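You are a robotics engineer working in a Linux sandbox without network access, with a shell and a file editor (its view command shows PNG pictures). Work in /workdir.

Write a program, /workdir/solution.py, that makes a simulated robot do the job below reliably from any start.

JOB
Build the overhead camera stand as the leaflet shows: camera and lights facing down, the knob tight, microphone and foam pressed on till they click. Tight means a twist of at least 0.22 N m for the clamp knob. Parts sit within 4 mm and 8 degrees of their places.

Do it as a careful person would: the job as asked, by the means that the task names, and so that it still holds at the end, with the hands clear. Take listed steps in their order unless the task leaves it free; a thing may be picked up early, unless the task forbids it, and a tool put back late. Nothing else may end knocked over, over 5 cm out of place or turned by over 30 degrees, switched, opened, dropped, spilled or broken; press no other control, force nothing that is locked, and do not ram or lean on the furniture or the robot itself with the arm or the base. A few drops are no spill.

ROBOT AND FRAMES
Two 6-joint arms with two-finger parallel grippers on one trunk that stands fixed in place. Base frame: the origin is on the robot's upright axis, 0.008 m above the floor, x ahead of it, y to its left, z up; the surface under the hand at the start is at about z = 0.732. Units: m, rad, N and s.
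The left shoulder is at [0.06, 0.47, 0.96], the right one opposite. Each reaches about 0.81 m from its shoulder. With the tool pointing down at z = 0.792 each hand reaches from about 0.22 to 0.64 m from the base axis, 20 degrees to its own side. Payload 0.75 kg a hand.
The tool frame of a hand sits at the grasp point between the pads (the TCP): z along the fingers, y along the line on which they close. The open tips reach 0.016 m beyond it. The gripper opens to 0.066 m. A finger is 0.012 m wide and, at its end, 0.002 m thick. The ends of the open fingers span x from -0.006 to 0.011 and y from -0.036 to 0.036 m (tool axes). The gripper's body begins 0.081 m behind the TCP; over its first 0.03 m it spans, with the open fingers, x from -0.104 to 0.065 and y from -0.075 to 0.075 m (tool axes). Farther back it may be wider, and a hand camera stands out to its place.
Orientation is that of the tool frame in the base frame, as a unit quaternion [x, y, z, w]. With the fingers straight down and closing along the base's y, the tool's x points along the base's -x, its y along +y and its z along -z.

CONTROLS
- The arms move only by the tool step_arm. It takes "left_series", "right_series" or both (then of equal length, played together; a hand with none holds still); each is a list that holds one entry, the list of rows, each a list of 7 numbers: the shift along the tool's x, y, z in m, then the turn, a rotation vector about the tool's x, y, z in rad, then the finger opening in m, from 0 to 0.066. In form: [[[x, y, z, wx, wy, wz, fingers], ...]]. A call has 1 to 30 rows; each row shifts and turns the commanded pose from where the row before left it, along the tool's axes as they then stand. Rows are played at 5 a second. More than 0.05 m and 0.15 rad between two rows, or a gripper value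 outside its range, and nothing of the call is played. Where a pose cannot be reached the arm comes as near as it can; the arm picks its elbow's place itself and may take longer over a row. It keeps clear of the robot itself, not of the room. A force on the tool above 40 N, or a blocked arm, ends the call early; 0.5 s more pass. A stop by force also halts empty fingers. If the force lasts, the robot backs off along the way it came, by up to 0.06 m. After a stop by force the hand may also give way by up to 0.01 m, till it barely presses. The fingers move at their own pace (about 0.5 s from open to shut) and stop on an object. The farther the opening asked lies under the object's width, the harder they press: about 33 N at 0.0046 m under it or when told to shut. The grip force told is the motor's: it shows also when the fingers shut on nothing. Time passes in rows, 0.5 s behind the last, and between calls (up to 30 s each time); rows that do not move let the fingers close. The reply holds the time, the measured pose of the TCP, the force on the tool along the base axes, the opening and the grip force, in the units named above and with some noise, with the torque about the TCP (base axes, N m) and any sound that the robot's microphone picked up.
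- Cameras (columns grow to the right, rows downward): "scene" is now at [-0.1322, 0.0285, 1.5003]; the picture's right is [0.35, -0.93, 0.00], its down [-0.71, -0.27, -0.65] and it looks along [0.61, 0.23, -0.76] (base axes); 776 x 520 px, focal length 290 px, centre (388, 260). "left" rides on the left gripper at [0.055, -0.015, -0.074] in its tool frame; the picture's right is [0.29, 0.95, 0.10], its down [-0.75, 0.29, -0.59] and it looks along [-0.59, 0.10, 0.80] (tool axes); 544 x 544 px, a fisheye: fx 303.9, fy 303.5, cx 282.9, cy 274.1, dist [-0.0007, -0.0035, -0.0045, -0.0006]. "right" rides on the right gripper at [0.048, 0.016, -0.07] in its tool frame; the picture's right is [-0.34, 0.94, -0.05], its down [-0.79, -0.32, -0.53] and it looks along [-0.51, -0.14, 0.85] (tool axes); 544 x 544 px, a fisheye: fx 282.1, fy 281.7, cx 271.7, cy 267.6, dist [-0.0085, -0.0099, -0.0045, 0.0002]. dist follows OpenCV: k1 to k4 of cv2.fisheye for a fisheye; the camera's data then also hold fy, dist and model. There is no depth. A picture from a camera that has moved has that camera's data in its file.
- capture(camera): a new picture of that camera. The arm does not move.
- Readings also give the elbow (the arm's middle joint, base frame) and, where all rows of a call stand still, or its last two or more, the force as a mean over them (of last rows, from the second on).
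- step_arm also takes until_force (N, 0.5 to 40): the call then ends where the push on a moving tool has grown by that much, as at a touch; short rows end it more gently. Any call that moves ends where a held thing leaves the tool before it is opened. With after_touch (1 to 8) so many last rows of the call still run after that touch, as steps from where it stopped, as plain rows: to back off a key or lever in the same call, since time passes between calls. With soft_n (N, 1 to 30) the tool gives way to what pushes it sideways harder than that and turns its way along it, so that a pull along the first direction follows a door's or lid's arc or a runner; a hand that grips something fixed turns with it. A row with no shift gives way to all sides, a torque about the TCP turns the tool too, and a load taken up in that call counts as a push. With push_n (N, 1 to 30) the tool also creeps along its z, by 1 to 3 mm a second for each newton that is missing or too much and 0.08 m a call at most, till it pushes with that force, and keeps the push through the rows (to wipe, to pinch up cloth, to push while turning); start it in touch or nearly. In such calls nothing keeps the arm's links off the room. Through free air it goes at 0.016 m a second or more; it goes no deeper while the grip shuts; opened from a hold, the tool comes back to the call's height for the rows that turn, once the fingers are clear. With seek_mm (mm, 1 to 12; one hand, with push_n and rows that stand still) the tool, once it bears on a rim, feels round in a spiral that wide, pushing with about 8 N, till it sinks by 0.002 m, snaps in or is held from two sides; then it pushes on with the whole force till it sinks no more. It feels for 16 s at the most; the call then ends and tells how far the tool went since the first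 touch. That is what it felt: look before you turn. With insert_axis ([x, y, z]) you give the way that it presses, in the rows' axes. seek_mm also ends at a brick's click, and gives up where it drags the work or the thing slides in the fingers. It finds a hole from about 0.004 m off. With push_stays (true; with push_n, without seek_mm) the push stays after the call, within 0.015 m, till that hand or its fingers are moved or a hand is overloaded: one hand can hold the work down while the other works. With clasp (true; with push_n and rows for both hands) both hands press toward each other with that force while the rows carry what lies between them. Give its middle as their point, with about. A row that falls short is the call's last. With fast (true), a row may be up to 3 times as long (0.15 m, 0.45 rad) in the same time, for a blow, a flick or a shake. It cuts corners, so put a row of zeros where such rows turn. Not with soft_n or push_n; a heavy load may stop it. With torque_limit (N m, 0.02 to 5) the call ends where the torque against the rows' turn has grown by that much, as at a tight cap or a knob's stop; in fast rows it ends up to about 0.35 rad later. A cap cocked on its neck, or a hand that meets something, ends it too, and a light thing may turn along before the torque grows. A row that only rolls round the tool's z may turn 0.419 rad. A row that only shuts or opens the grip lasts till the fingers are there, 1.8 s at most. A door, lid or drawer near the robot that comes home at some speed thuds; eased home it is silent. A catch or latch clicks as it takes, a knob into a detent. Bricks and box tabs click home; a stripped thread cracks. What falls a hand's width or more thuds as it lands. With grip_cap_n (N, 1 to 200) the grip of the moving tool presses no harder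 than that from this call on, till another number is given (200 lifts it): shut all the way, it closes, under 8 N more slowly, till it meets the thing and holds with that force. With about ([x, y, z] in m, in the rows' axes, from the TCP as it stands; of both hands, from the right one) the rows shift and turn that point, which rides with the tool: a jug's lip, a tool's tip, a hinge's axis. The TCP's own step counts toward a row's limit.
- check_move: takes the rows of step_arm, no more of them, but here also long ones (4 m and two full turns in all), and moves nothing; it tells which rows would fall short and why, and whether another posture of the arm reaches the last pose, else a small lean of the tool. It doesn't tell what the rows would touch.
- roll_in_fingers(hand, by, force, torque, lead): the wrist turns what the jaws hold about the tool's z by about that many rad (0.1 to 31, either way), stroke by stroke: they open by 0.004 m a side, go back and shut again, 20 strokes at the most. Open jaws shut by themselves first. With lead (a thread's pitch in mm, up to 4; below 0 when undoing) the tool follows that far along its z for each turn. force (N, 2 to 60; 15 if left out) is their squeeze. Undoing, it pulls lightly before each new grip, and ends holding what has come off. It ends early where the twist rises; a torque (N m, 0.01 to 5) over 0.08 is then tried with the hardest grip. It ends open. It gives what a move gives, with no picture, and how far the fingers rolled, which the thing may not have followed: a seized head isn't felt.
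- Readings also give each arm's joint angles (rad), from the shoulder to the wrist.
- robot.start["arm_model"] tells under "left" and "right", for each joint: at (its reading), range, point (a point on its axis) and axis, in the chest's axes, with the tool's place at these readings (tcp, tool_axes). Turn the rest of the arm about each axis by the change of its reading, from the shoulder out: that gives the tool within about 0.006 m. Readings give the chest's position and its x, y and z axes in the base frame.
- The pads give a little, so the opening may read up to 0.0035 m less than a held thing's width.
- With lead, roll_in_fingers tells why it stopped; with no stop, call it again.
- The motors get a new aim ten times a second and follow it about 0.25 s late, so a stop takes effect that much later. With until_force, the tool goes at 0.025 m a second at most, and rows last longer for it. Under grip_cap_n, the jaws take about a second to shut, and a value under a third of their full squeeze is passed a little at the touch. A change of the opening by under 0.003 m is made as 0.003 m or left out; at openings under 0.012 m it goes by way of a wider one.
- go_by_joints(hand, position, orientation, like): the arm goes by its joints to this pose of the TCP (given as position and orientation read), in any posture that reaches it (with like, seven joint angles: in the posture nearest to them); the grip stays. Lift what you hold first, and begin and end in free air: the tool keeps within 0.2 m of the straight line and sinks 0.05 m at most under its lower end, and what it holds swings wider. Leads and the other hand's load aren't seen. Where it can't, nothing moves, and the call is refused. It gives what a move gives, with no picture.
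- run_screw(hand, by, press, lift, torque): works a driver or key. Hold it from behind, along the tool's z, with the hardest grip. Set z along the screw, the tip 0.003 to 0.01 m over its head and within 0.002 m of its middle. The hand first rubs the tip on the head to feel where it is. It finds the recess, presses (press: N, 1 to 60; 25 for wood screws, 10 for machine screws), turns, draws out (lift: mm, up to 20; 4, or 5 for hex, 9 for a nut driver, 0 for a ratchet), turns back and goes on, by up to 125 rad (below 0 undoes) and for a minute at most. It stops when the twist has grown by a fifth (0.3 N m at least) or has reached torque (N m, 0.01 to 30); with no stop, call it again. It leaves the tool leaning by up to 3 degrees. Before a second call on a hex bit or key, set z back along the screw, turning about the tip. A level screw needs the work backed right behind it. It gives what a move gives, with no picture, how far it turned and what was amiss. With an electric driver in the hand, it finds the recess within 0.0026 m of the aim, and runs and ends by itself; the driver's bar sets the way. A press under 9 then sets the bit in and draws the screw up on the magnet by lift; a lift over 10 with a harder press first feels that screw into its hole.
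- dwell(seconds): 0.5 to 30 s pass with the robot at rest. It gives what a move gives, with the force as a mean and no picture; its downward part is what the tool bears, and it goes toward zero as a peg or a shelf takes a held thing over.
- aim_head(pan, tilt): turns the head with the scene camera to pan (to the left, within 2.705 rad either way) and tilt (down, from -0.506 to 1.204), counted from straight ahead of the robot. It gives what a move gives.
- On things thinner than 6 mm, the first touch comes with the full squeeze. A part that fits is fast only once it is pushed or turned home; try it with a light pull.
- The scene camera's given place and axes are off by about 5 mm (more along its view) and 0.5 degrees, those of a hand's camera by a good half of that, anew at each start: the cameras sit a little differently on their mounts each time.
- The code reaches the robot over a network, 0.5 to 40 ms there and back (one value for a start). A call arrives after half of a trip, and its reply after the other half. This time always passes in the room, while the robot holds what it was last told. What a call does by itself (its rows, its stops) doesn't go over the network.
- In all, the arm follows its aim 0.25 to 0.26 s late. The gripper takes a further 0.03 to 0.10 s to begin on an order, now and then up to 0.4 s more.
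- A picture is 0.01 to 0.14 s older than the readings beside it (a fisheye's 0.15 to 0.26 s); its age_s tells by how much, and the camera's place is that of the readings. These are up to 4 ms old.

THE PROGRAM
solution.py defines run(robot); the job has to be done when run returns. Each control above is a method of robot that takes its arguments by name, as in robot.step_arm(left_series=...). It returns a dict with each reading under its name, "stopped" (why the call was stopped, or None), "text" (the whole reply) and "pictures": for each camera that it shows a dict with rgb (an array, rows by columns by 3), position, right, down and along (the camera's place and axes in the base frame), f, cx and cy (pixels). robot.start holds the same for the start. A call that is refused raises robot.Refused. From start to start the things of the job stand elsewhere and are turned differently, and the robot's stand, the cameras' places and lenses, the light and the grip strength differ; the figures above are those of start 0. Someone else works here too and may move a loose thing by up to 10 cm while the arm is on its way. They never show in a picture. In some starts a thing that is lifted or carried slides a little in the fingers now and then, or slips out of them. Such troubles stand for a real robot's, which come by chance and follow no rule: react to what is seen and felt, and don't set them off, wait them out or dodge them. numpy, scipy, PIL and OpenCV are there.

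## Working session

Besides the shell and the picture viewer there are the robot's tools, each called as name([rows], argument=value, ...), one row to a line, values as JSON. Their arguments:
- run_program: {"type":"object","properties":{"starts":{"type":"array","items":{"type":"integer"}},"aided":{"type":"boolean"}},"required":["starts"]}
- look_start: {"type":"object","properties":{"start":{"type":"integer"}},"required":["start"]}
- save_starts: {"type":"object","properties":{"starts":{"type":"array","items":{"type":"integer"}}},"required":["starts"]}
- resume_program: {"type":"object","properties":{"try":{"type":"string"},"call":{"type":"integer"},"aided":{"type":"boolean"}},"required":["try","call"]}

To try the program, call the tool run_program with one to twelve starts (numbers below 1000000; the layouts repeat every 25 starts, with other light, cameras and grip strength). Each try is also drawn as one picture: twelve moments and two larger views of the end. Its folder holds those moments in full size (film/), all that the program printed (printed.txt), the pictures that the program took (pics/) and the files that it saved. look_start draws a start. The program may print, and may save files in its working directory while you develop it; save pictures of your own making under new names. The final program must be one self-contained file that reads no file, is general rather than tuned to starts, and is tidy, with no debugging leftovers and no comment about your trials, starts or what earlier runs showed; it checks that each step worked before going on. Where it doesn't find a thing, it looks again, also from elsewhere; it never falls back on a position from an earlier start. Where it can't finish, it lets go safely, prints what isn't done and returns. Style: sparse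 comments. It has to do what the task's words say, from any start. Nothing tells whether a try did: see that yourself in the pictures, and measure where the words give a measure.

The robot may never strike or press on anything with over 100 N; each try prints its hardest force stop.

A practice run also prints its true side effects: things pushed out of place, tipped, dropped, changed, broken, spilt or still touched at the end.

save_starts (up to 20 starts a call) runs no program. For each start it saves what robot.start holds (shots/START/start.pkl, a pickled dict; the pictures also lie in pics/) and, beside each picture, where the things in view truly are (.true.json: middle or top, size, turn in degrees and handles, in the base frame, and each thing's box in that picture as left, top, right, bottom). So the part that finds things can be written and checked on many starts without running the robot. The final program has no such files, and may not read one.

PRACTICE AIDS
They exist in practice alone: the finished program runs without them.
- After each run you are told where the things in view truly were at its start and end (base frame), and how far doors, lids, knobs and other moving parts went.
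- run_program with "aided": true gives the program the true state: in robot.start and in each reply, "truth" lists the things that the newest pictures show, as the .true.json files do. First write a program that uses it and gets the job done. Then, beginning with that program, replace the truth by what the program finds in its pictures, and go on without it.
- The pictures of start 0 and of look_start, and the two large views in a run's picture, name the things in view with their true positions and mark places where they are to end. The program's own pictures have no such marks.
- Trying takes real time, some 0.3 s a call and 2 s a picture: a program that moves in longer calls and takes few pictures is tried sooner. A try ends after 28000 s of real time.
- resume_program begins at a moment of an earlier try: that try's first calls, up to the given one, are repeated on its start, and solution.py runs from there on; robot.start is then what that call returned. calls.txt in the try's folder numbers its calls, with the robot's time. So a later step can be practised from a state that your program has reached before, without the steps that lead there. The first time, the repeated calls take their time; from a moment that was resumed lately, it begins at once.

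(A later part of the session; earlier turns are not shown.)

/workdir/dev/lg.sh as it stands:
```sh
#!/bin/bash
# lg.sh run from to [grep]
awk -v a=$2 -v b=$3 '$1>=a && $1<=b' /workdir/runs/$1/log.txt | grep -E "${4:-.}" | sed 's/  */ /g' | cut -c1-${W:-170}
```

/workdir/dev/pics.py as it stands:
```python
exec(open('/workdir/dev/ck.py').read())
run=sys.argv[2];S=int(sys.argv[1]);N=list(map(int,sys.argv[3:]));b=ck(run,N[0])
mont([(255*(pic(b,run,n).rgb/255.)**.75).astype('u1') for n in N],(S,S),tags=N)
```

```bash
cd /workdir; W=220 dev/lg.sh 058_start175 985 1062; echo; echo ======187; W=220 dev/lg.sh 058_start187 1115 1145
```

```text
990 l over 9.3 [0.000 0.000 0.000] [-0.2 0.7 0.4 7.3 2.5 -0.0] F [3.2 -6.8 -0.7] w 36.6 
991 l h 6.9 [0.1 -0.5 -0.5 0.5 3.0 1.5] F [-2.3 2.3 3.0] w 36.6 
992 l h 4.9 [-0.3 1.0 -0.9 4.4 0.9 0.7] F [-1.100 1.000 0.600] w 36.6 
994 see 664 l first light track ok 0.81 n105 s3 [-0.6 -0.2 -0.9 -5.8 -2.0 0.0]
994 see 665 l base track ok 0.73 n288 s0 [0.2 -0.0 0.2 0.4 -0.6 0.4]
994 see 666 l yoke track ok 0.71 n84 s1 [-0.1 0.0 0.1 0.3 -0.3 -0.9]
994 see 667 l boom track ok 0.63 n153 s1 [0.2 0.1 0.3 0.6 1.4 -1.6]
994 see 668 l battery track ok 0.83 n147 s1 [0.2 -0.0 0.0 -0.8 0.5 -4.4]
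994 see 669 l camera track BAD 0.32 n218 s3 [0.5 -0.2 0.4 -1.3 9.4 6.2]
994 entered 0.6 4.8 0.5
995 see 670 l first light track ok 0.82 n105 s0 [-0.0 -0.0 -0.0 -2.2 0.5 -0.0]
995 see 671 l base track ok 0.73 n291 s0 [0.1 -0.1 0.2 0.2 -0.3 0.4]
995 see 672 l yoke track ok 0.71 n84 s0 [0.0 -0.0 0.0 0.2 0.2 -0.3]
995 see 673 l boom track ok 0.63 n153 s0 [0.1 -0.0 0.1 0.7 0.5 -0.6]
995 see 674 l battery track ok 0.83 n147 s0 [0.0 -0.0 0.0 -0.6 -0.4 -1.6]
995 see 675 l camera track BAD 0.31 n219 s3 [0.3 -0.2 0.4 -2.1 5.1 10.5]
995 entered 0.6 4.7 0.5
1000 see 676 l base track ok 0.78 n440 s1 [0.5 0.4 -0.1 0.7 -1.2 -0.2]
1000 see 677 l yoke track ok 0.72 n158 s0 [0.1 -0.1 -0.2 0.5 1.1 -0.4]
1000 see 678 l boom track ok 0.68 n188 s0 [0.1 -0.1 0.2 -1.1 -0.3 2.8]
1000 see 679 l battery track ok 0.76 n115 s0 [-0.1 -0.1 0.0 -1.8 0.6 -0.1]
1000 see 680 l camera track ok 0.44 n214 s3 [-0.1 -0.2 0.2 6.7 8.1 9.1]
1000 see 681 l first light track ok 0.80 n108 s0 [-0.3 -0.5 -0.6 -1.3 -1.2 -0.1]
1001 see 682 r base track ok 0.69 n624 s0 [-0.2 -0.2 0.0 0.2 0.9 -1.9]
1001 see 683 r post track BAD 0.34 n39 s0 [0.2 0.0 0.1 -0.2 0.1 -0.3]
1001 see 684 r yoke track ok 0.72 n176 s0 [0.0 -0.0 0.1 0.6 -1.2 1.2]
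1001 see 685 r boom track ok 0.82 n148 s1 [-0.0 0.1 -0.2 0.1 -2.0 8.0]
1001 see 686 r knob track ok 0.77 n68 s0 [0.1 0.1 -0.0 -1.1 1.4 -5.3]
1001 see 687 r battery track ok 0.95 n43 s0 [0.1 -0.0 0.1 -1.5 1.1 3.3]
1001 see 688 r camera track ok 0.48 n79 s1 [-0.7 0.0 -0.1 -3.5 2.3 -1.2]
1001 see 689 r first light track ok 0.50 n49 s1 [-0.3 -0.1 0.3 0.8 -2.4 -1.4]
1001 see 690 r first light rival ok 0.88 n62 s0 [-1.6 -0.4 -0.5 33.8 -62.2 -10.3]
1001 misfit first light 1.3 -1.2 4.1
1001 misfit first light 1.3 -1.2 4.1
1001 ===== second light t 1523 cpu 193
1008 board [0.435 0.084 0.737] -92.03
1008 see 691 l second light recognise foot 7 ok 0.89 n123 s0 [0.4 0.3 -0.7 6.7 1.4 0.1]
1012 board [0.435 0.083 0.737] -92.19
1012 see 692 l second light track ok 0.80 n142 s0 [0.1 0.2 0.4 -6.9 3.7 0.0]
1012 see 693 l second light dispute 0.12 ok 0.81 n143 s0 [-1.3 -1.1 2.2 5.8 -1.0 120.1]
1012 misfit second light 210.9 -155.0 2.1
1012 plan second light ((left [0.329 0.382 0.737] lean 7 w 39 0.1) (left [0.330 0.171 0.892] lean 8 w 39 0.1))
1017 see 694 l second light track ok 0.90 n84 s0 [-0.5 -0.8 0.1 2.6 0.0 0.0]
1020 see 695 l second light track ok 0.90 n84 s0 [0.2 0.1 0.1 4.2 -1.1 0.0]
1023 l at part [-0.2 -0.2 -0.1 -1.4 -8.9 1.4] F [-1.100 0.300 0.600] w 52.5 
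1024 l closed 39.01 F [-0.1 0.3 1.7] w 36.6 
1027 see 696 l second light track ok 0.88 n94 s0 [1.0 0.1 0.4 -3.5 -3.5 -0.0]
1027 in hand vs plan [0.1 -0.1 0.1 -5.5 -4.9 -6.5]
1027 plan second light ((left [0.330 0.171 0.892] lean 8 w 39 0.1))
1032 see 697 l second light track ok 0.71 n93 s0 [-0.0 0.0 0.0 2.6 1.6 -0.0]
1032 see 698 l base track ok 0.84 n344 s0 [0.3 0.0 0.1 -0.8 -0.2 -0.3]
1032 see 699 l post track ok 0.74 n12 s0 [0.2 -0.1 0.1 0.5 1.0 -1.6]
1032 see 700 l yoke track ok 0.86 n90 s0 [0.4 -0.1 0.0 0.4 1.1 6.4]
1032 see 701 l boom track ok 0.67 n108 s1 [0.2 -0.2 0.2 2.3 2.7 -2.2]
1032 see 702 l battery track BAD 0.33 n10 s0 [-0.1 0.0 0.1 0.1 -0.3 -5.9]
1032 see 703 l camera track ok 0.69 n107 s2 [-0.1 -0.1 -0.0 -3.9 -8.3 -1.5]
1039 see 704 l second light track ok 0.73 n94 s0 [0.0 -0.0 0.1 -4.5 -0.3 0.0]
1039 see 705 l base track ok 0.87 n355 s0 [0.2 0.2 0.2 -0.4 -0.1 -1.0]
1039 see 706 l post track BAD 0.86 n8 s0 [-0.1 0.0 0.1 -0.2 -0.2 -1.9]
1039 see 707 l yoke track ok 0.88 n75 s0 [-0.1 -0.0 0.0 -0.7 0.9 1.7]
1039 see 708 l boom track ok 0.67 n98 s1 [0.1 -0.1 0.3 1.3 5.0 -1.7]
1039 see 709 l camera track ok 0.52 n72 s0 [0.0 -0.1 -0.0 1.3 -2.5 0.9]
1040 see 710 r base track ok 0.79 n803 s0 [-0.1 -0.3 -0.1 -1.2 0.7 0.3]
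1040 see 711 r post track ok 0.74 n30 s0 [0.2 -0.1 0.1 0.0 0.6 4.0]
1040 see 712 r yoke track ok 0.67 n167 s1 [-0.2 0.3 -0.1 -1.2 -2.4 0.9]
1040 see 713 r boom track ok 0.57 n166 s2 [0.4 0.1 0.0 -1.4 -0.2 -3.2]
1040 see 714 r washer track ok 0.48 n34 s0 [0.1 -0.0 0.1 -3.7 -1.4 -1.0]
1040 see 715 r knob track ok 0.56 n164 s2 [-0.3 -0.2 -0.4 3.4 3.7 1.9]
1040 see 716 r battery track ok 0.86 n157 s1 [-0.2 -0.1 -0.2 -2.5 -2.5 0.3]
1040 see 717 r first light track ok 0.57 n108 s3 [0.6 0.4 0.3 -9.0 32.5 0.9]
1040 see 718 r weight track ok 0.49 n35 s4 [-0.9 0.0 -0.3 -1.8 -2.2 3.6]
1040 see 719 r camera track ok 0.50 n225 s3 [-0.2 0.0 0.1 -8.4 -3.2 -2.1]
1040 see 720 r second light track ok 0.60 n116 s2 [-0.0 -0.2 0.6 -6.7 -3.2 0.5]
1046 l over 9.3 [0.000 0.000 0.000] [-0.1 0.0 -0.3 3.4 0.9 4.6] F [-0.8 0.7 -1.5] w 36.6 
1047 l h 7.5 [-0.3 0.7 -1.0 1.5 5.0 3.5] F [0.300 0.500 0.400] w 36.6 
1048 l h 5.5 [-0.9 1.1 -2.1 3.6 5.5 0.5] F [-1.3 1.0 2.2] w 36.6 
1049 l h 3.5 [-1.1 0.3 -3.7 5.3 2.1 -4.0] F [-2.4 3.1 10.1] w 36.6 
1051 see 721 l second light track ok 0.74 n94 s0 [-0.1 -0.1 -0.3 -2.5 -0.5 0.0]
1051 see 722 l base track ok 0.86 n362 s3 [0.2 0.3 0.2 -0.4 -0.7 2.4]
1051 see 723 l post track BAD 0.79 n8 s0 [-0.1 0.1 0.0 0.2 0.2 -5.4]
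1051 see 724 l yoke track ok 0.79 n74 s1 [-0.1 0.2 0.1 -1.3 1.1 2.0]
1051 see 725 l boom track ok 0.68 n96 s4 [-0.1 0.2 -0.1 0.6 2.4 0.3]
1051 see 726 l camera track BAD 0.37 n64 s1 [0.1 0.1 -0.1 0.8 -1.2 1.6]
1051 entered 1.1 6.7 0.5
1052 l h 4.2 [-0.8 0.0 -2.5 2.1 6.8 0.6] F [-1.2 1.9 5.3] w 36.6 
1054 see 727 l second light track ok 0.74 n94 s0 [-0.0 -0.0 -0.1 -3.8 -1.0 0.0]
1054 see 728 l base track ok 0.86 n350 s2 [-0.1 -0.2 0.1 -0.5 0.1 -0.9]
1054 see 729 l post track BAD 0.80 n8 s0 [-0.0 0.0 0.0 0.1 0.1 -4.4]
1054 see 730 l yoke track ok 0.80 n75 s2 [-0.2 -0.0 -0.0 -0.5 -0.1 0.1]
1054 see 731 l boom track ok 0.70 n98 s6 [-0.2 -0.1 0.1 1.3 1.0 -0.6]
1054 see 732 l camera track BAD 0.37 n61 s0 [0.0 0.0 -0.1 0.9 -1.5 1.2]
1054 entered 1.0 6.5 0.4
1056 EVENT thud, thud, thud None
1059 see 733 l base track ok 0.85 n328 s0 [0.1 -0.5 0.1 -0.7 -0.6 -3.2]
1059 see 734 l post track ok 0.87 n12 s0 [-0.1 0.0 0.0 -0.2 -0.3 0.5]
1059 see 735 l yoke track ok 0.82 n107 s1 [0.0 -0.2 -0.2 1.0 -0.5 -3.6]
1059 see 736 l boom track ok 0.68 n123 s1 [-0.1 0.1 -0.2 0.9 0.3 2.1]
1059 see 737 l battery track BAD 0.14 n7 s0 [-0.0 0.0 0.0 -0.1 -0.1 -2.7]
1059 see 738 l camera track ok 0.67 n124 s10 [-0.2 0.7 0.2 -3.3 -6.1 -15.2]
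1059 see 739 l second light track BAD 0.16 n84 s2 [-1.6 0.9 -0.2 0.9 -3.9 -0.3]
1059 see 740 l second light rival BAD 0.26 n126 s0 [1.8 -2.6 0.4 -271.8 -304.8 -288.4]
1060 see 741 r base track ok 0.78 n798 s1 [0.1 0.3 0.2 1.1 0.3 2.6]
1060 see 742 r post track ok 0.74 n30 s0 [-0.0 -0.1 0.1 0.0 -0.3 0.3]
1060 see 743 r yoke track ok 0.79 n146 s0 [-0.2 -0.0 0.2 0.4 -1.6 -2.4]
1060 see 744 r boom track ok 0.52 n180 s1 [0.2 -0.3 0.1 1.8 -2.0 -6.4]
1060 see 745 r washer track ok 0.46 n34 s0 [0.1 0.0 0.0 -4.5 -0.4 -0.9]
1060 see 746 r knob track ok 0.56 n166 s2 [-0.2 -0.4 -0.1 1.9 4.2 1.5]
1060 see 747 r battery track ok 0.86 n157 s0 [-0.0 -0.2 -0.1 -2.3 -2.1 2.4]
1060 see 748 r first light track BAD 0.09 n108 s1 [0.1 -0.1 0.3 2.8 3.5 0.1]
1060 see 749 r weight track ok 0.65 n35 s1 [-0.3 -0.1 -0.3 -2.0 1.3 1.4]
1060 see 750 r camera track ok 0.55 n226 s1 [0.0 0.2 0.1 -6.5 -0.9 1.1]
1060 see 751 r second light track BAD 0.32 n122 s3 [-0.9 -0.2 2.0 24.2 -8.4 0.2]
1060 see 752 r second light rival BAD 0.47 n102 s0 [-2.2 3.5 4.4 549.3 163.2 82.3]

======187
1116 see 917 r base track ok 0.91 n47 s0 [0.3 -0.3 0.4 -0.2 -0.3 -3.0]
1116 see 918 r yoke track ok 0.87 n106 s0 [-0.2 -0.2 0.1 0.6 -1.3 2.3]
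1116 see 919 r boom track ok 0.55 n88 s1 [0.1 0.2 0.4 -1.4 0.9 -1.5]
1116 see 920 r knob track ok 0.77 n118 s1 [-0.0 -0.2 -0.1 2.4 0.1 11.8]
1116 see 921 r second light track ok 0.74 n108 s1 [0.0 0.1 -0.3 1.0 -1.6 -0.2]
1116 see 922 r weight track ok 0.82 n99 s1 [-0.0 -0.3 0.1 1.7 0.6 0.2]
1116 see 923 r camera track ok 0.86 n66 s0 [-0.1 0.1 0.1 0.8 -1.6 2.8]
1123 see 924 r foam track ok 0.72 n61 s1 [0.7 0.2 1.0 12.9 -0.8 0.1]
1123 see 925 r base track ok 0.91 n79 s0 [-0.2 -0.1 0.5 -0.1 0.3 -1.3]
1123 see 926 r yoke track ok 0.84 n113 s0 [-0.1 -0.0 0.5 -1.4 -0.1 0.4]
1123 see 927 r boom track ok 0.60 n118 s1 [0.3 -0.1 0.2 -0.9 -0.7 0.8]
1123 see 928 r knob track ok 0.80 n107 s0 [0.0 0.0 0.3 1.6 0.3 -1.0]
1123 see 929 r second light track ok 0.76 n108 s1 [0.0 -0.0 -0.2 2.3 -2.3 0.1]
1123 see 930 r weight track ok 0.79 n99 s0 [-0.0 -0.1 0.2 1.0 1.9 0.3]
1123 see 931 r camera track ok 0.87 n87 s0 [-0.1 0.1 0.2 -0.1 -1.9 -0.3]
1124 see 932 l base track ok 0.80 n316 s0 [-0.1 0.0 0.3 0.8 0.5 -0.0]
1124 see 933 l post track ok 0.87 n35 s0 [-0.3 0.0 0.4 -0.6 -0.4 0.7]
1124 see 934 l yoke track ok 0.71 n175 s0 [-0.1 -0.2 -0.2 1.1 1.4 0.2]
1124 see 935 l spacer track ok 0.81 n44 s1 [-0.4 0.0 -0.2 -3.9 -3.5 4.8]
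1124 see 936 l boom track ok 0.77 n272 s1 [-0.4 -0.3 0.2 0.3 0.3 2.0]
1124 see 937 l washer track ok 0.46 n28 s0 [-0.2 -0.2 0.0 2.2 0.1 -0.1]
1124 see 938 l knob track ok 0.78 n160 s1 [-0.0 -0.1 -0.2 -0.7 0.3 -1.1]
1124 see 939 l battery track ok 0.78 n140 s2 [-0.6 0.1 0.2 -1.2 3.8 -5.1]
1124 see 940 l first light track ok 0.85 n11 s0 [-0.2 0.0 0.2 -1.1 -0.3 0.3]
1124 see 941 l second light track ok 0.70 n114 s3 [-0.1 0.1 0.6 -3.8 2.8 -1.1]
1124 see 942 l weight track ok 0.67 n99 s0 [-0.2 -0.1 0.0 -0.9 0.9 0.1]
1124 see 943 l camera track ok 0.67 n213 s0 [-0.1 0.1 0.2 0.7 2.2 -0.5]
1124 see 944 l microphone track ok 0.59 n89 s1 [-0.0 -0.1 0.2 -5.1 7.0 -0.0]
1124 see 945 l foam track ok 0.67 n85 s3 [0.2 0.1 1.7 6.2 -12.6 0.0]
1133 r over 11.9 [0.000 0.000 0.000] [0.6 1.5 2.5 7.6 -6.2 -0.0] F [-2.2 -3.6 -0.9] w 21.5 
1134 r h 8.2 [-0.1 0.4 -1.7 1.7 -0.4 0.1] F [0.9 2.8 0.8] w 21.5 
1135 r h 6.2 [-0.2 0.5 0.4 2.9 1.5 1.8] F [1.6 2.5 0.7] w 21.5 
1137 see 946 r foam track ok 0.76 n63 s1 [0.0 -0.0 -0.5 7.3 -10.7 0.1]
1137 see 947 r base track ok 0.92 n80 s1 [0.3 0.0 0.4 0.0 -0.7 -1.0]
1137 see 948 r yoke track ok 0.82 n115 s1 [0.1 0.0 0.2 0.4 0.8 2.0]
1137 see 949 r boom track ok 0.61 n121 s1 [0.2 -0.2 0.0 -0.2 0.3 -1.1]
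1137 see 950 r knob track ok 0.81 n118 s1 [-0.1 -0.1 0.4 0.5 0.3 -2.4]
1137 see 951 r second light track ok 0.76 n108 s1 [0.1 0.1 -0.1 1.4 -1.6 -0.0]
1137 see 952 r weight track ok 0.83 n83 s0 [0.0 -0.2 0.2 1.2 1.5 0.0]
1137 see 953 r camera track ok 0.74 n87 s0 [0.0 0.1 0.1 -0.0 -0.8 -0.9]
1137 entered 0.5 5.5 0.6
1138 r h 1.0 [-0.4 0.4 -0.1 4.8 -0.3 2.7] F [4.3 6.4 1.1] w 21.5 
1139 r h -1.7 [-0.7 -0.1 -2.4 0.7 2.7 2.7] F [4.1 5.5 2.3] w 21.5 
1140 EVENT snap, thud None
1140 r h -3.7 [-0.1 -0.8 -3.1 -6.5 7.6 0.3] F [0.7 0.8 4.1] w 21.5 snap, thud
1141 EVENT thud, thud, thud, thud None
1142 EVENT thud None
1145 see 954 r base track ok 0.91 n212 s0 [-0.7 -0.1 0.5 0.1 0.7 1.9]
1145 see 955 r post track BAD 0.24 n7 s0 [0.2 0.1 0.5 -0.5 0.6 -1.2]
1145 see 956 r yoke track ok 0.91 n142 s3 [0.5 0.2 0.4 -2.4 -3.5 28.0]
1145 see 957 r spacer track ok 0.65 n20 s1 [-0.2 -0.1 0.3 0.1 -0.7 -3.0]
1145 see 958 r boom track ok 0.53 n236 s2 [0.6 -0.1 0.3 -2.4 3.3 12.5]
1145 see 959 r knob track ok 0.79 n138 s1 [-0.0 -0.2 0.2 1.0 0.9 13.7]
1145 see 960 r first light track BAD 0.09 n84 s0 [-0.1 0.1 0.2 -1.4 0.0 0.3]
1145 see 961 r second light track BAD 0.06 n108 s0 [0.2 0.1 0.2 0.2 -0.5 -0.2]
1145 see 962 r weight track ok 0.82 n98 s13 [-0.2 -0.8 -0.5 3.6 0.2 1.0]
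1145 see 963 r camera track ok 0.68 n168 s6 [0.2 -0.4 0.3 5.6 -0.1 -20.0]
1145 see 964 r foam track ok 0.69 n98 s2 [-0.5 0.2 0.2 17.5 -28.3 -0.1]
```

```bash
cd /workdir; cat src/c_parts.py
```

```text
# ---------------------------------------------------------------- the kit
# Sizes in mm. Each part's z is up as built, its y points to the stand's rear and its origin is at its foot.

COLOURS = ("dark", "pale", "red", "orange", "yellow", "green", "blue", "steel")


def draw_board(m):
    m.box(-400, 400, -160, 160, -8, 0, foot=False)
    ribs = [(x, y, 20, 3) for x in (-350, -190) for y in (36, 82)] + [(x, 108, 4, 12) for x in (-330, -210)]
    for x, y, a, b in ribs + [(180, 63, 18, 3), (180, -110, 30, 3), (279, -103, 6, 15), (325, -103, 2, 15)]:
        m.box(x - a, x + a, y - b, y + b, 0.7, 8)
    m.round(8, 0, 7, -235, -30, rims=())


def draw_leaflet(m):
    face = unit([0, -270, 130])
    corners = [(-213, 0, 0), (213, 0, 0), (213, 130, 270), (-213, 130, 270)]
    for a, b in zip(corners, np.roll(corners, -1, 0)):
        m.segment(a, b, face, face)
    m.solid(corners + [(-213, 196, 0), (213, 196, 0)])
    m.paint("pale", [(x, 130 * u, 270 * u) for x in (-195, -100, 0, 100, 195) for u in (0.06, 0.3, 0.6, 0.85)], face)


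def draw_base(m):
    m.outline(-10.1, 10.1, -10.1, 10.1, 66.1, sunk=True)
    for x in range(-80, 81, 20):
        m.segment((x, -144, 12), (x, -20, 12), line=True)
    for y in range(-132, -31, 20):
        m.segment((-92, y, 12), (92, y, 12), line=True)
    m.fillet = 1
    m.box(-99.85, 99.85, -151.8, 27.8, 2.1, 12)
    m.box(-18.8, 18.8, -18.8, 18.8, 12, 67.7, foot=False)
    m.tray(62, 0, 28.6, 19.6, 12, 18.7)
    m.paint("dark", [(x, y, 12) for x in (-90, -50, 50, 90) for y in (-142, -82, -42, 23)])


def draw_post(m):
    m.box(-10, 10, -10, 10, 0, 150.3)
    m.box(-6, 6, -6, 6, 150.3, 207, foot=False)
    m.round(3.75, 207, 222.7, rims=(1,))
    for side in spins(4)[:, :3, 0]:
        m.paint("steel", [(10 if z < 150 else 6) * side + z * Z for z in range(8, 205, 16)], side)


def draw_hub(m, height, colour):
    m.box(-13.95, 13.95, -13.95, 13.95, 0.3, height - 0.3)
    for z, face in ((0.3, -1), (height - 0.3, 1)):
        m.outline(-6.15, 6.15, -6.15, 6.15, z, face)
        m.paint_ring(colour, 11, z, face, n=8)
    for side in spins(4)[:, :3, 0]:
        m.paint(colour, [14 * side + k * np.cross(side, Z) + height / 2 * Z for k in (-8, 8)], side)


def draw_yoke(m):
    draw_hub(m, 22, "red")
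    m.box(-92, 92, -28, -13.95, 0.3, 7.4)
    for k in (-1, 1):
        m.box(68 * k, 92 * k, -53, -28, 0.3, 7.4)
        m.box(58 * k, 102 * k, -97, -53, 0.3, 7.4)
        for z, face in ((0.3, -1), (7.4, 1)):
            m.circle(80 * k, -75, 15.45, z, face)
            m.paint("red", [(x * k, y, z) for x, y in ((25, -21), (55, -21), (80, -21), (80, -45), (64, -91),
                                                      (96, -91), (64, -59), (96, -59))], face * Z)


def draw_boom(m):
    draw_hub(m, 22, "blue")
    m.box(-12, 12, 13.95, 69.7, 0.3, 7.6)
    m.box(-12, 12, -76.2, -13.95, 0.3, 7.6)
    m.box(-32.8, 32.8, -123.8, -76.2, 0.3, 7)
    m.round(3.6, 7.6, 31.3, y=56, rims=(1,))
    m.round(3.2, 7.6, 17, y=-48, rims=(1,))
    m.tray(0, -100, 32.8, 23.8, 7, 13.6)
    for z, face in ((0.3, -1), (7.6, 1)):
        m.circle(12, -100, 12.45, min(z, 7), face)
        m.paint("blue", [(x, y, z) for x in (-8, 8) for y in (64, 30, -30, -65)]
                + [(-22, -88, z), (-22, -112, z), (-8, -100, z), (24, -116, z), (24, -84, z)], face * Z)


def draw_spacer(m):
    draw_hub(m, 14, "dark")


def draw_ring(m, radius, height, bore, colour):
    m.round(radius, 0, height)
    m.paint_ring(colour, radius, height / 2, 0)
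    for z, face in ((0, -1), (height, 1)):
        m.circle(0, 0, bore, z, face)
        m.paint_ring(colour, 0.7 * radius, z, face)


def draw_washer(m):
    draw_ring(m, 12, 3, 4.3, "steel")


def draw_weight(m):
    draw_ring(m, 18.9, 17.9, 4.5, "yellow")


def draw_knob(m):
    m.prism(17 * spins(6)[:, :2, 0], 8, 20)
    m.round(9, 0, 8, rims=(-1,))
    m.circle(0, 0, 4.15, 20)
    m.paint_ring("dark", 10, 20)
    m.paint_ring("dark", 12, 8, -1)
    m.paint_ring("dark", 14.8, 14, 0, n=6)


def draw_puck(m):
    m.round(20, 9.7, 27.8, rims=(-1,))
    m.circle(0, 0, 15.2, 9.7, -1)
    m.circle(0, 0, 5.1, 28.2)
    m.fillet = 1.5
    m.round(15.05, 0, 9.7, rims=(-1,))
    m.fillet = 2.7
    m.circle(0, 0, 20, 27.8, wall=1)
    m.paint_ring("dark", 13, 27.8)
    m.paint_ring("dark", 20, 18, 0)
    m.paint_ring("yellow", 2, 28, n=4)
    m.paint_ring("pale", 14.8, 4, 0)
    m.paint_ring("pale", 8, 0, -1)


def draw_battery(m):
    m.outline(-10.1, 10.1, -4.65, 4.65, 18.2)
    m.fillet = 2.1
    m.box(-25, 25, -16, 16, 0, 18)
    for colour, z, face in (("pale", 18.2, 1), ("green", 0, -1)):
        m.paint(colour, [(x, y, z) for x in np.linspace(-7, 7, 6) for y in (-2, 0, 2)], face * Z)
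    for k in (-1, 1):
        m.paint("green", [(x, y, 9 + 9 * k) for x in (-18, 0, 18) for y in (-11, 11)], k * Z)
        m.paint("green", [(x, 16 * k, 9) for x in (-18, 0, 18)], k * Y)
        m.paint("green", [(25 * k, y, 9) for y in (-9, 9)], k * X)


def draw_camera(m):
    m.round(11.7, 0, 7, x=12, rims=(-1,))
    m.outline(-25, 16.2, -16.1, 16.1, 30.9)
    m.circle(22.35, 8.9, 3.15, 30.9)
    m.fillet = 2.1
    m.box(-29, 29, -20, 20, 7, 30.5)
    m.paint("dark", [(x, y, 31) for x in (-21, -5, 10) for y in (-10, 10)])
    m.paint("pale", [(22, y, 30.5) for y in (-14, -8, -2)])
    m.paint_ring("red", 0.5, 31, x=22.35, y=8.9, n=2)
    for k in (-1, 1):
        m.paint("pale", [(x, 20 * k, 20) for x in (-18, 0, 18)], k * Y)
        m.paint("pale", [(29 * k, y, 20) for y in (-10, 10)], k * X)
        m.paint("pale", [(x, 10 * k, 7) for x in (-22, -10)], -Z)


def draw_microphone(m):
    m.round(9, 0, 26)
    m.round(5.9, 26, 37, rims=(-1,))
    m.round(5.9, 37, 39, top=4, rims=(1,))
    m.circle(0, 0, 3.6, 0, -1)
    for colour, radius, z in (("pale", 9, 6), ("pale", 9, 19), ("dark", 5.9, 30), ("dark", 5.9, 35)):
        m.paint_ring(colour, radius, z, 0)
    m.paint_ring("dark", 2, 39, n=3)


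def draw_foam(m):
    m.round(12, 18.5, 23.6, top=9.2, rims=(1,))
    m.circle(0, 0, 6.25, 0, -1)
    m.fillet = 0.8
    m.round(12, 0, 18.5, rims=(-1,))
    m.fillet = 5.1
    m.circle(0, 0, 12, 23.6, wall=1)
    for radius, z, face in ((12, 5, 0), (12, 15, 0), (5, 23.6, 1), (9, 0, -1)):
        m.paint_ring("orange", radius, z, face)


def finger_shape(opening):
    m = Shape(1, 1.5)
    for k in (-1, 1):
        a, b, c, d, e, f, g, h, *root = (np.array([x, k * (y + opening / MM / 2), z]) for x, y, z in (
            (-1.5, -0.1, 16), (8.6, -0.1, 16), (-17.6, 4.3, -30), (17.2, 4.8, -30), (8.6, 1.45, 16), (17.2, 22.7, -30),
            (-1.5, 1.45, 16), (-17.6, 22.7, -30), (-24, 2, -54), (-24, 24, -54), (22, 2, -42), (22, 25, -42),
            (30, 0, -53), (30, 24, -53), (24, 0, -80), (24, 24, -80)))
        flank = unit(np.cross(Y, b - d))
        m.segment(a, c, -k * Y, -X)
        m.segment(b, d, -k * Y, flank)
        m.segment(e, f, flank, k * unit(np.cross(e - f, X)))
        m.segment(a, b, -k * Y, Z)
        m.solid([a, b, c, d, e, f, g, h])
        m.solid([c, d, f, h] + root[:4])
        m.solid(root)
    return m.finish(prune=False)


class Kind:
    """What a part looks like, where it goes and how it may be held.

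    seat: the part that carries it and its place there; rise: how far above that it first meets its seat,
    of which lead is a loose fit; drop: how far above its seat it has to be let go; clicks: it is a push fit;
    sides: turns about z that leave it the same (0: round); flips: it fits either way up;
    floors: how many of its solids are too flat to hide anything; soft: it squashes in the grip;
    grips: middle, closing axis and width of each pinch, with how far the fingertips reach past the middle
    and, if need be, beside it;
    shoulders: pinches that can't slide down when the part is pressed; tips: it may be set in one edge first;
    shunned: a side of the seat from which the hand had better not bring it in.
    """

    def __init__(self, draw, colours, seat=None, rise=0, sides=1, grips=(), flips=False, pitch=1.5,
                 lead=0, drop=0, clicks=False, floors=0, soft=False, shoulders=(), tips=False, shunned=(0, 0, 0)):
        self.draw, self.seat, self.sides, self.grips, self.pitch = draw, seat, sides, grips, pitch
        self.heights, self.clicks, self.floors = np.array([rise, rise - lead, drop]) * MM, clicks, floors
        self.colours = [COLOURS.index(colour) for colour in colours.split()]
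        self.keyed, self.soft, self.shoulders, self.tips = sides in (1, 2, 4), soft, shoulders, tips
        self.shunned, self.twins = shunned, spins(sides or 24)
        if flips:
            self.twins = np.concatenate([self.twins, self.twins @ turn(0, np.pi)])


HUB_GRIPS = [((0, -1, 12), X, 28, 7), ((0, 0, 16), Y, 28, 4), ((0, 0, 17), X, 28, 2)]
PUCK_GRIPS = [((0, 0, 19), Y, 40, 4), ((0, 0, 22), Y, 40, 2)]
KIT = {
    "board": Kind(draw_board, "", pitch=5, floors=12),
    "leaflet": Kind(draw_leaflet, "pale", pitch=7),
    "base": Kind(draw_base, "dark", pitch=3, floors=1),
    "post": Kind(draw_post, "pale", ("base", 0, 0, 12), 55.5, 4,
                 [((0, 0, z), Y, 20, b) for z, b in ((100, 6), (125, 6), (78, 5), (110, 2), (140, 2), (50, 2), (25, 2))],
                 pitch=2.5, shunned=-X),
    "yoke": Kind(draw_yoke, "red", ("post", 0, 0, 150.2), 72.8, 1,
                 HUB_GRIPS + [((x, -21, 4), Y, 14, 2) for x in (-40, 40)], pitch=3, lead=16),
    "spacer": Kind(draw_spacer, "dark", ("post", 0, 0, 172.3), 50.7, 4, [((0, 0, 7), Y, 28, 2), ((0, 0, 11), Y, 28, 1)],
                   flips=True, lead=16),
    "boom": Kind(draw_boom, "blue", ("post", 0, 0, 186.4), 36.6, 1,
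                 HUB_GRIPS + [((0, y, 4), X, 24, 2) for y in (-30, -62)], pitch=2.5, lead=16),
    "washer": Kind(draw_washer, "pale", ("post", 0, 0, 208.4), 14.6, 0,
                   [((0, 0, 1.5), Y, 24, *tips) for tips in ((2.5, 0), (0.9, 0), (0.9, -4), (0.9, 4))], flips=True, drop=4),
    "knob": Kind(draw_knob, "dark", ("post", 0, 0, 211.4), 11.6, 6,
                 [((0, 0, z), axis, 33.5, b) for z, b in ((14, 5), (16, 2)) for axis in (Y, X)]),
    "battery": Kind(draw_battery, "green", ("base", 62, 0, 13.8), 5.2, 2,
                    [((0, 0, 11), Y, 32, 2), ((0, 0, 12), X, 50, 2)] + [((x, 0, 13), Y, 32, 2) for x in (-16, 16)]
                    + [((0, y, 13), X, 50, 2) for y in (-10, 10)], tips=True),
    "first light": Kind(draw_puck, "dark", ("yoke", 80, -75, -2.2), 9.5, 0, PUCK_GRIPS, drop=6),
    "second light": Kind(draw_puck, "dark", ("yoke", -80, -75, -2.2), 9.5, 0, PUCK_GRIPS, drop=6),
    "weight": Kind(draw_weight, "yellow", ("boom", 0, 56, 8), 24, 0, [((0, 0, 9), Y, 38, 3), ((0, 0, 13), Y, 38, 2)],
                   flips=True),
    "camera": Kind(draw_camera, "pale dark", ("boom", 0, -100, 1), 6.8, 1,
                   [((0, 0, 22), Y, 40, 4), ((0, 0, 23), X, 58, 4)] + [((x, 0, 24), Y, 40, 3) for x in (-15, 15)]),
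    "microphone": Kind(draw_microphone, "pale dark", ("boom", 0, -48, 8), 10, 0,
                       [((0, 0, z), Y, 18, b) for z, b in ((16, 4), (20, 2), (8, 2))], clicks=True,
                       shoulders=[((0, 0, z), Y, 11.8, b) for z, b in ((32, 4), (34, 4), (35, 2))]),
    "foam": Kind(draw_foam, "orange", ("microphone", 0, 0, 26.7), 12.3, 0, [((0, 0, 12), Y, 24, 5), ((0, 0, 15), Y, 24, 2)],
                 clicks=True, soft=True),
}
```

```bash
cd /workdir; W=200 dev/lg.sh 058_start176 1196 1362 'EVENT|TROUBLE|=====|plan| [lr] (h|over|at|closed)|entered|misfit|in hand'; ls tmp | grep src_; cat dev/an76.py
```

```text
1196 misfit first light 0.6 -0.0 0.6
1196 misfit first light 0.6 -0.0 0.6
1196 ===== second light t 1834 cpu 197
1207 misfit second light 212.1 -153.1 1.7
1207 plan second light ((left [0.528 0.197 0.754] lean 30 w 38 0.9) (left [0.523 -0.014 0.908] lean 31 w 38 7.4))
1219 l at part [-0.2 -0.3 -0.4 -6.8 -3.7 -2.4] F [-0.500 0.300 -0.700] w 51.8 
1220 l closed 37.63 F [1.4 -0.4 -0.5] w 35.6 
1223 in hand vs plan [-0.2 0.2 -0.5 0.7 -1.1 1.5]
1223 plan second light ((left [0.523 -0.014 0.908] lean 31 w 38 7.7))
1245 l over 8.9 [0.000 0.000 0.000] [1.2 -0.2 2.1 -11.9 6.9 -6.7] F [-4.4 3.5 -0.9] w 35.6 
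1246 l h 5.2 [-0.5 1.0 -2.5 5.2 2.1 -1.2] F [-5.6 3.8 3.4] w 35.6 
1247 l h 3.2 [-0.3 1.2 -4.6 2.6 5.3 0.3] F [6.1 -6.5 2.0] w 35.6 
1248 l h 0.7 [-0.0 1.4 -7.3 11.2 7.9 -3.2] F [6.1 -7.5 2.7] w 35.6 
1262 l over 8.9 [0.000 0.000 0.000] [1.5 -0.1 1.9 -7.3 6.9 -1.0] F [-1.3 -0.3 -1.8] w 35.6 
1263 l h 5.2 [-0.5 2.0 -3.1 6.3 8.5 3.5] F [-5.6 4.0 0.2] w 35.6 
1264 l h 2.7 [-3.3 0.8 -3.8 12.2 10.3 -5.1] F [6.0 -6.0 5.2] w 35.6 
1266 entered 3.2 6.1 0.9
1274 l over 8.9 [0.000 0.000 0.000] [0.1 0.2 -0.9 3.0 1.9 -1.2] F [5.9 -7.3 0.7] w 35.6 
1275 l h 7.8 [0.9 0.0 -0.2 0.2 -0.9 0.2] F [-3.1 1.7 3.0] w 35.6 
1276 l h 5.2 [0.6 0.3 -2.9 3.9 -0.4 4.5] F [-1.2 -1.9 3.9] w 35.6 
1277 l h 3.2 [-1.6 -0.2 -3.9 3.7 5.6 -1.3] F [-2.7 2.0 3.2] w 35.6 
1278 l h 0.7 [-4.2 0.6 -5.0 13.9 11.4 -4.6] F [-0.7 0.3 5.3] w 35.6 
1280 entered 4.1 5.2 1.0
1289 l over 8.9 [0.700 0.000 0.000] [0.1 -0.1 -1.0 -3.2 1.8 4.3] F [-1.3 -1.1 -0.3] w 35.6 
1290 l h 7.9 [0.5 0.7 -3.2 5.2 3.5 1.5] F [6.7 -6.4 2.0] w 35.6 
1291 l h 5.4 [-0.8 -0.5 -2.0 5.9 2.9 -6.4] F [-4.4 2.0 1.5] w 35.6 
1292 l h 3.4 [-0.4 0.3 -4.7 6.1 5.3 0.5] F [-2.2 1.4 1.3] w 35.6 
1293 l h 0.9 [-3.6 -0.3 -5.8 11.4 11.1 -7.0] F [-1.7 1.3 4.2] w 35.6 
1294 l h -1.6 [-4.1 0.1 -7.8 13.3 13.1 -8.1] F [4.1 -3.3 7.6] w 35.6 
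1296 entered 3.2 5.9 1.0
1302 l over 8.9 [-0.350 0.606 0.000] [-0.2 -0.0 -1.2 -0.5 -0.0 -0.5] F [-6.5 4.9 -0.7] w 35.6 
1303 l h 8.2 [0.5 0.1 -3.0 6.5 0.9 0.5] F [6.4 -6.7 1.9] w 35.6 
1304 l h 5.7 [0.5 0.9 -3.3 8.7 1.4 0.4] F [0.1 -0.8 2.1] w 35.6 
1305 l h 3.2 [-2.5 -0.3 -3.7 10.3 7.1 -6.3] F [3.6 -3.0 7.2] w 35.6 
1307 entered 2.3 6.9 0.6
1308 l h 3.9 [-3.8 -0.0 -2.1 12.5 10.6 -9.5] F [6.6 -5.6 5.8] w 35.6 
1310 entered 3.8 6.0 0.9
1322 l over 8.9 [-0.350 -0.606 0.000] [-0.1 -0.2 1.3 -1.9 1.7 -3.3] F [3.8 -4.6 1.1] w 35.6 
1323 l h 5.7 [-1.7 -0.5 -0.9 5.7 1.4 -5.4] F [1.4 -2.7 3.0] w 35.6 
1324 l h 3.7 [-1.9 -0.3 -2.7 6.2 3.2 -2.6] F [4.3 -3.4 7.2] w 35.6 
1326 entered 2.6 6.2 0.2
1327 l h 3.9 [0.9 -0.4 -3.7 0.4 -0.5 2.1] F [-1.8 0.6 -0.9] w 35.6 
1328 l h 1.4 [-1.2 -0.4 -5.4 9.1 1.4 2.1] F [-0.5 0.0 5.3] w 35.6 
1330 entered 2.1 7.2 0.5
1332 EVENT thud None
1333 EVENT thud None
1361 misfit second light 11.8 10.9 53.1
1361 misfit second light 11.8 10.9 53.1
1361 misfit second light 11.8 10.9 53.1
1361 ===== second light t 2050 cpu 220
1361 plan second light ((right [0.535 -0.012 0.918] lean 28 w 38 2.3) (right [0.523 -0.015 0.907] lean 37 w 38 1.5))
1361 misfit second light 11.8 10.9 53.1
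src_v1
src_v10
src_v11
src_v12
src_v2
src_v3
src_v4
src_v5
src_v6
src_v7
src_v8
src_v9
exec(open('/workdir/dev/ck.py').read())
truth={193:0,151:-90,153:90,154:0,157:180,159:90,160:-90,162:0,163:180,164:90,169:180,172:-90}
out={}
for r in sorted(glob.glob('/workdir/runs/02[01]*')+glob.glob('/workdir/runs/03[1-6]*')+glob.glob('/workdir/runs/04[37]*')):
    run=os.path.basename(r)
    try: R=rec(run)
    except Exception as e: continue
    L=open(r+'/log.txt').read().splitlines()
    if int(L[0].split()[0])>100: continue
    cks=[(int(l.split()[0]),l.split('===== ')[1].split(' t ')[0]) for l in L if '=====' in l]
    try: n1=next(k for k,t in cks if t not in('post',)); b=ck(run,n1)
    except Exception as e: continue
    up=Z.copy();on={};lost=''
    for n,(name,k,x) in enumerate(R[:n1]):
        if name!='step_arm' or not isinstance(x,dict): continue
        h='left' if 'left_series' in k else 'right';Rm=Rotation.from_quat(x[h+'_orientation']).as_matrix()
        if x.get('stopped'): lost='?'
        if k[h+'_series'][0][-1][-1]==0: on.setdefault(h,Rm)
        elif h in on: up=Rm@on.pop(h).T@up
    a=int(round(heading(b.base.pose[:3,:3].T@up)/DEG/90)*90)%360
    s=int(run.split('start')[1])
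    thud='T' if any('EVENT' in l and 'thud' in l and 'left the tool' not in l for l in L) else ''
    if run.startswith('047'): print(run,a,truth[s],(a-truth[s])%360)
    out.setdefault(a,[]).append('%s:%d(%d)%s%s%s'%(run[1:3],s,s%25,lost,thud,'' if any(t=='foam' for _,t in cks) else '-'))
for a in sorted(out): print(a,len(out[a]),' '.join(out[a]))
```

```bash
cd /workdir; W=220 dev/lg.sh 058_start173 0 1400 'foam|TROUBLE' | head -70
```

```text
65 see 51 l foam recognise foot 4 BAD 0.18 n21 s0 
69 see 61 l foam recognise foot 4 BAD 0.32 n69 s0 
75 see 71 r foam recognise foot 5 BAD 0.06 n37 s0 
79 see 78 r foam recognise foot 13 BAD 0.23 n84 s0 
83 see 84 r foam recognise foot 7 BAD 0.18 n94 s0 
87 see 88 r foam recognise foot 17 BAD 0.41 n55 s0 
91 see 92 r foam recognise foot 12 BAD 0.30 n84 s0 
97 see 101 l foam recognise foot 12 BAD 0.29 n84 s0 
101 see 109 l foam recognise foot -11 BAD 0.36 n87 s0 
105 see 117 l foam recognise foot 1 BAD 0.06 n98 s0 
109 see 122 l foam recognise foot 5 BAD 0.45 n22 s0 
113 see 124 l foam recognise foot 4 BAD 0.18 n84 s0 
117 see 131 l foam recognise foot 15 BAD 0.39 n86 s0 
123 see 137 r foam recognise foot 6 ok 0.94 n48 s0 
127 see 141 r foam track ok 0.92 n22 s1 [0.2 -2.6 4.8 82.2 21.7 -0.0]
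131 see 149 r foam track ok 0.91 n19 s0 [0.1 0.4 -0.1 3.4 0.5 0.2]
866 see 552 r foam track ok 0.75 n14 s1 [0.3 -0.1 0.8 42.4 16.2 0.1]
1212 see 982 r foam track ok 0.95 n13 s0 [0.1 -0.5 0.0 4.8 1.6 -0.1]
1216 see 985 r foam track ok 0.94 n13 s0 [-0.2 0.1 -0.1 2.3 0.6 0.1]
1250 see 995 r foam track ok 0.92 n13 s1 [-0.7 -0.1 0.3 25.2 3.9 0.2]
1307 ===== foam t 1961 cpu 267
1314 see 1071 r foam recognise foot 1 BAD 0.37 n16 s0 [-1.4 2.5 -0.6 -251.1 -169.0 -30.5]
1318 lead [0.616 -0.181 0.751] ((0.7 foam))
1322 see 1073 r foam recognise foot 7 ok 0.88 n44 s0 
1326 see 1074 r foam recognise foot 8 ok 0.75 n67 s0 [-7.4 -4.7 -2.9 170.1 64.6 222.6]
1330 see 1075 r foam track ok 0.79 n23 s19 [7.8 -0.3 8.5 16.0 -10.4 -0.9]
1330 see 1076 r foam dispute 0.12 ok 0.36 n27 s0 [1.8 0.9 0.8 -13.6 112.2 -485.7]
1330 misfit foam 284.1 -209.4 166.4
1330 plan foam ()
1330 TROUBLE no grasp brings it to its place
1332 ===== foam t 2007 cpu 275
1336 see 1077 r foam recognise foot -1 BAD 0.20 n15 s0 [1.9 0.6 1.1 -0.2 102.1 -219.9]
1340 lead [0.613 -0.179 0.751] ((0.7 foam))
1344 see 1079 r foam recognise foot 8 ok 0.95 n47 s0 
1348 see 1080 r foam recognise foot 2 BAD 0.36 n23 s0 [3.0 -4.9 4.6 231.3 293.5 -238.2]
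1352 lead [0.613 -0.179 0.751] ((0.7 foam))
1356 see 1082 r foam recognise foot 7 ok 0.91 n49 s0 
1360 see 1084 r foam recognise foot 6 ok 0.88 n43 s0 [0.1 -0.3 0.5 -58.6 3.5 -7.1]
1364 see 1085 r foam track ok 0.79 n17 s3 [1.7 -2.8 4.7 140.9 132.8 0.0]
1364 see 1086 r foam dispute 0.05 ok 0.18 n13 s0 [0.4 -0.2 0.3 40.3 25.4 -0.1]
1364 misfit foam 285.3 -209.4 163.0
1364 plan foam ()
1364 TROUBLE no grasp brings it to its place
1366 ===== foam t 2060 cpu 287
1370 see 1087 r foam recognise foot 1 BAD 0.31 n16 s0 [0.0 3.1 -1.0 -243.1 0.3 -3.1]
1374 lead [0.612 -0.183 0.751] ((0.7 foam))
1378 see 1089 r foam recognise foot 7 ok 0.93 n47 s0 
1382 see 1090 r foam recognise foot 7 ok 0.72 n64 s0 [-6.8 -5.0 -2.7 147.9 45.2 207.2]
1386 see 1091 r foam track ok 0.80 n28 s16 [7.2 -0.2 7.6 18.0 -5.0 -0.8]
1386 see 1092 r foam dispute 0.09 ok 0.40 n31 s0 [1.5 0.9 1.0 -3.9 89.2 -272.7]
1386 misfit foam 284.0 -208.9 165.7
1386 plan foam ()
1386 TROUBLE no grasp brings it to its place
1388 ===== foam t 2097 cpu 295
1392 see 1093 r foam recognise foot -0 BAD 0.37 n27 s0 [1.7 0.6 1.0 -4.3 92.1 -323.8]
1396 lead [0.613 -0.179 0.752] ((0.7 foam))
1400 see 1095 r foam recognise foot 7 ok 0.91 n49 s0 
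```

```bash
cd /workdir; grep -n -E '^(132[0-9]|133[0-9]|1340) ' runs/058_start176/calls.txt | cut -c1-150; python3 dev/pics.py 500 058_start176 1313 1314 1329 1336 1337 1341
```

```text
1320:1320 1983.7 s step_arm
1321:1321 1984.6 s step_arm
1322:1322 1985.5 s step_arm
1323:1323 1986.7 s step_arm
1324:1324 1987.8 s step_arm
1325:1325 1988.9 s dwell
1326:1326 1988.9 s capture
1327:1327 1990.3 s step_arm
1328:1328 1991.7 s step_arm
1329:1329 1992.7 s dwell
1330:1330 1992.8 s capture
1331:1331 1994.0 s step_arm
1332:1332 1995.2 s step_arm
1333:1333 1997.1 s step_arm
1334:1334 1998.2 s dwell
1335:1335 1998.2 s capture
1336:1336 1999.3 s capture
1337:1337 2004.2 s step_arm
1338:1338 2004.9 s go_by_joints
1339:1339 2010.8 s step_arm
1340:1340 2011.6 s go_by_joints
```

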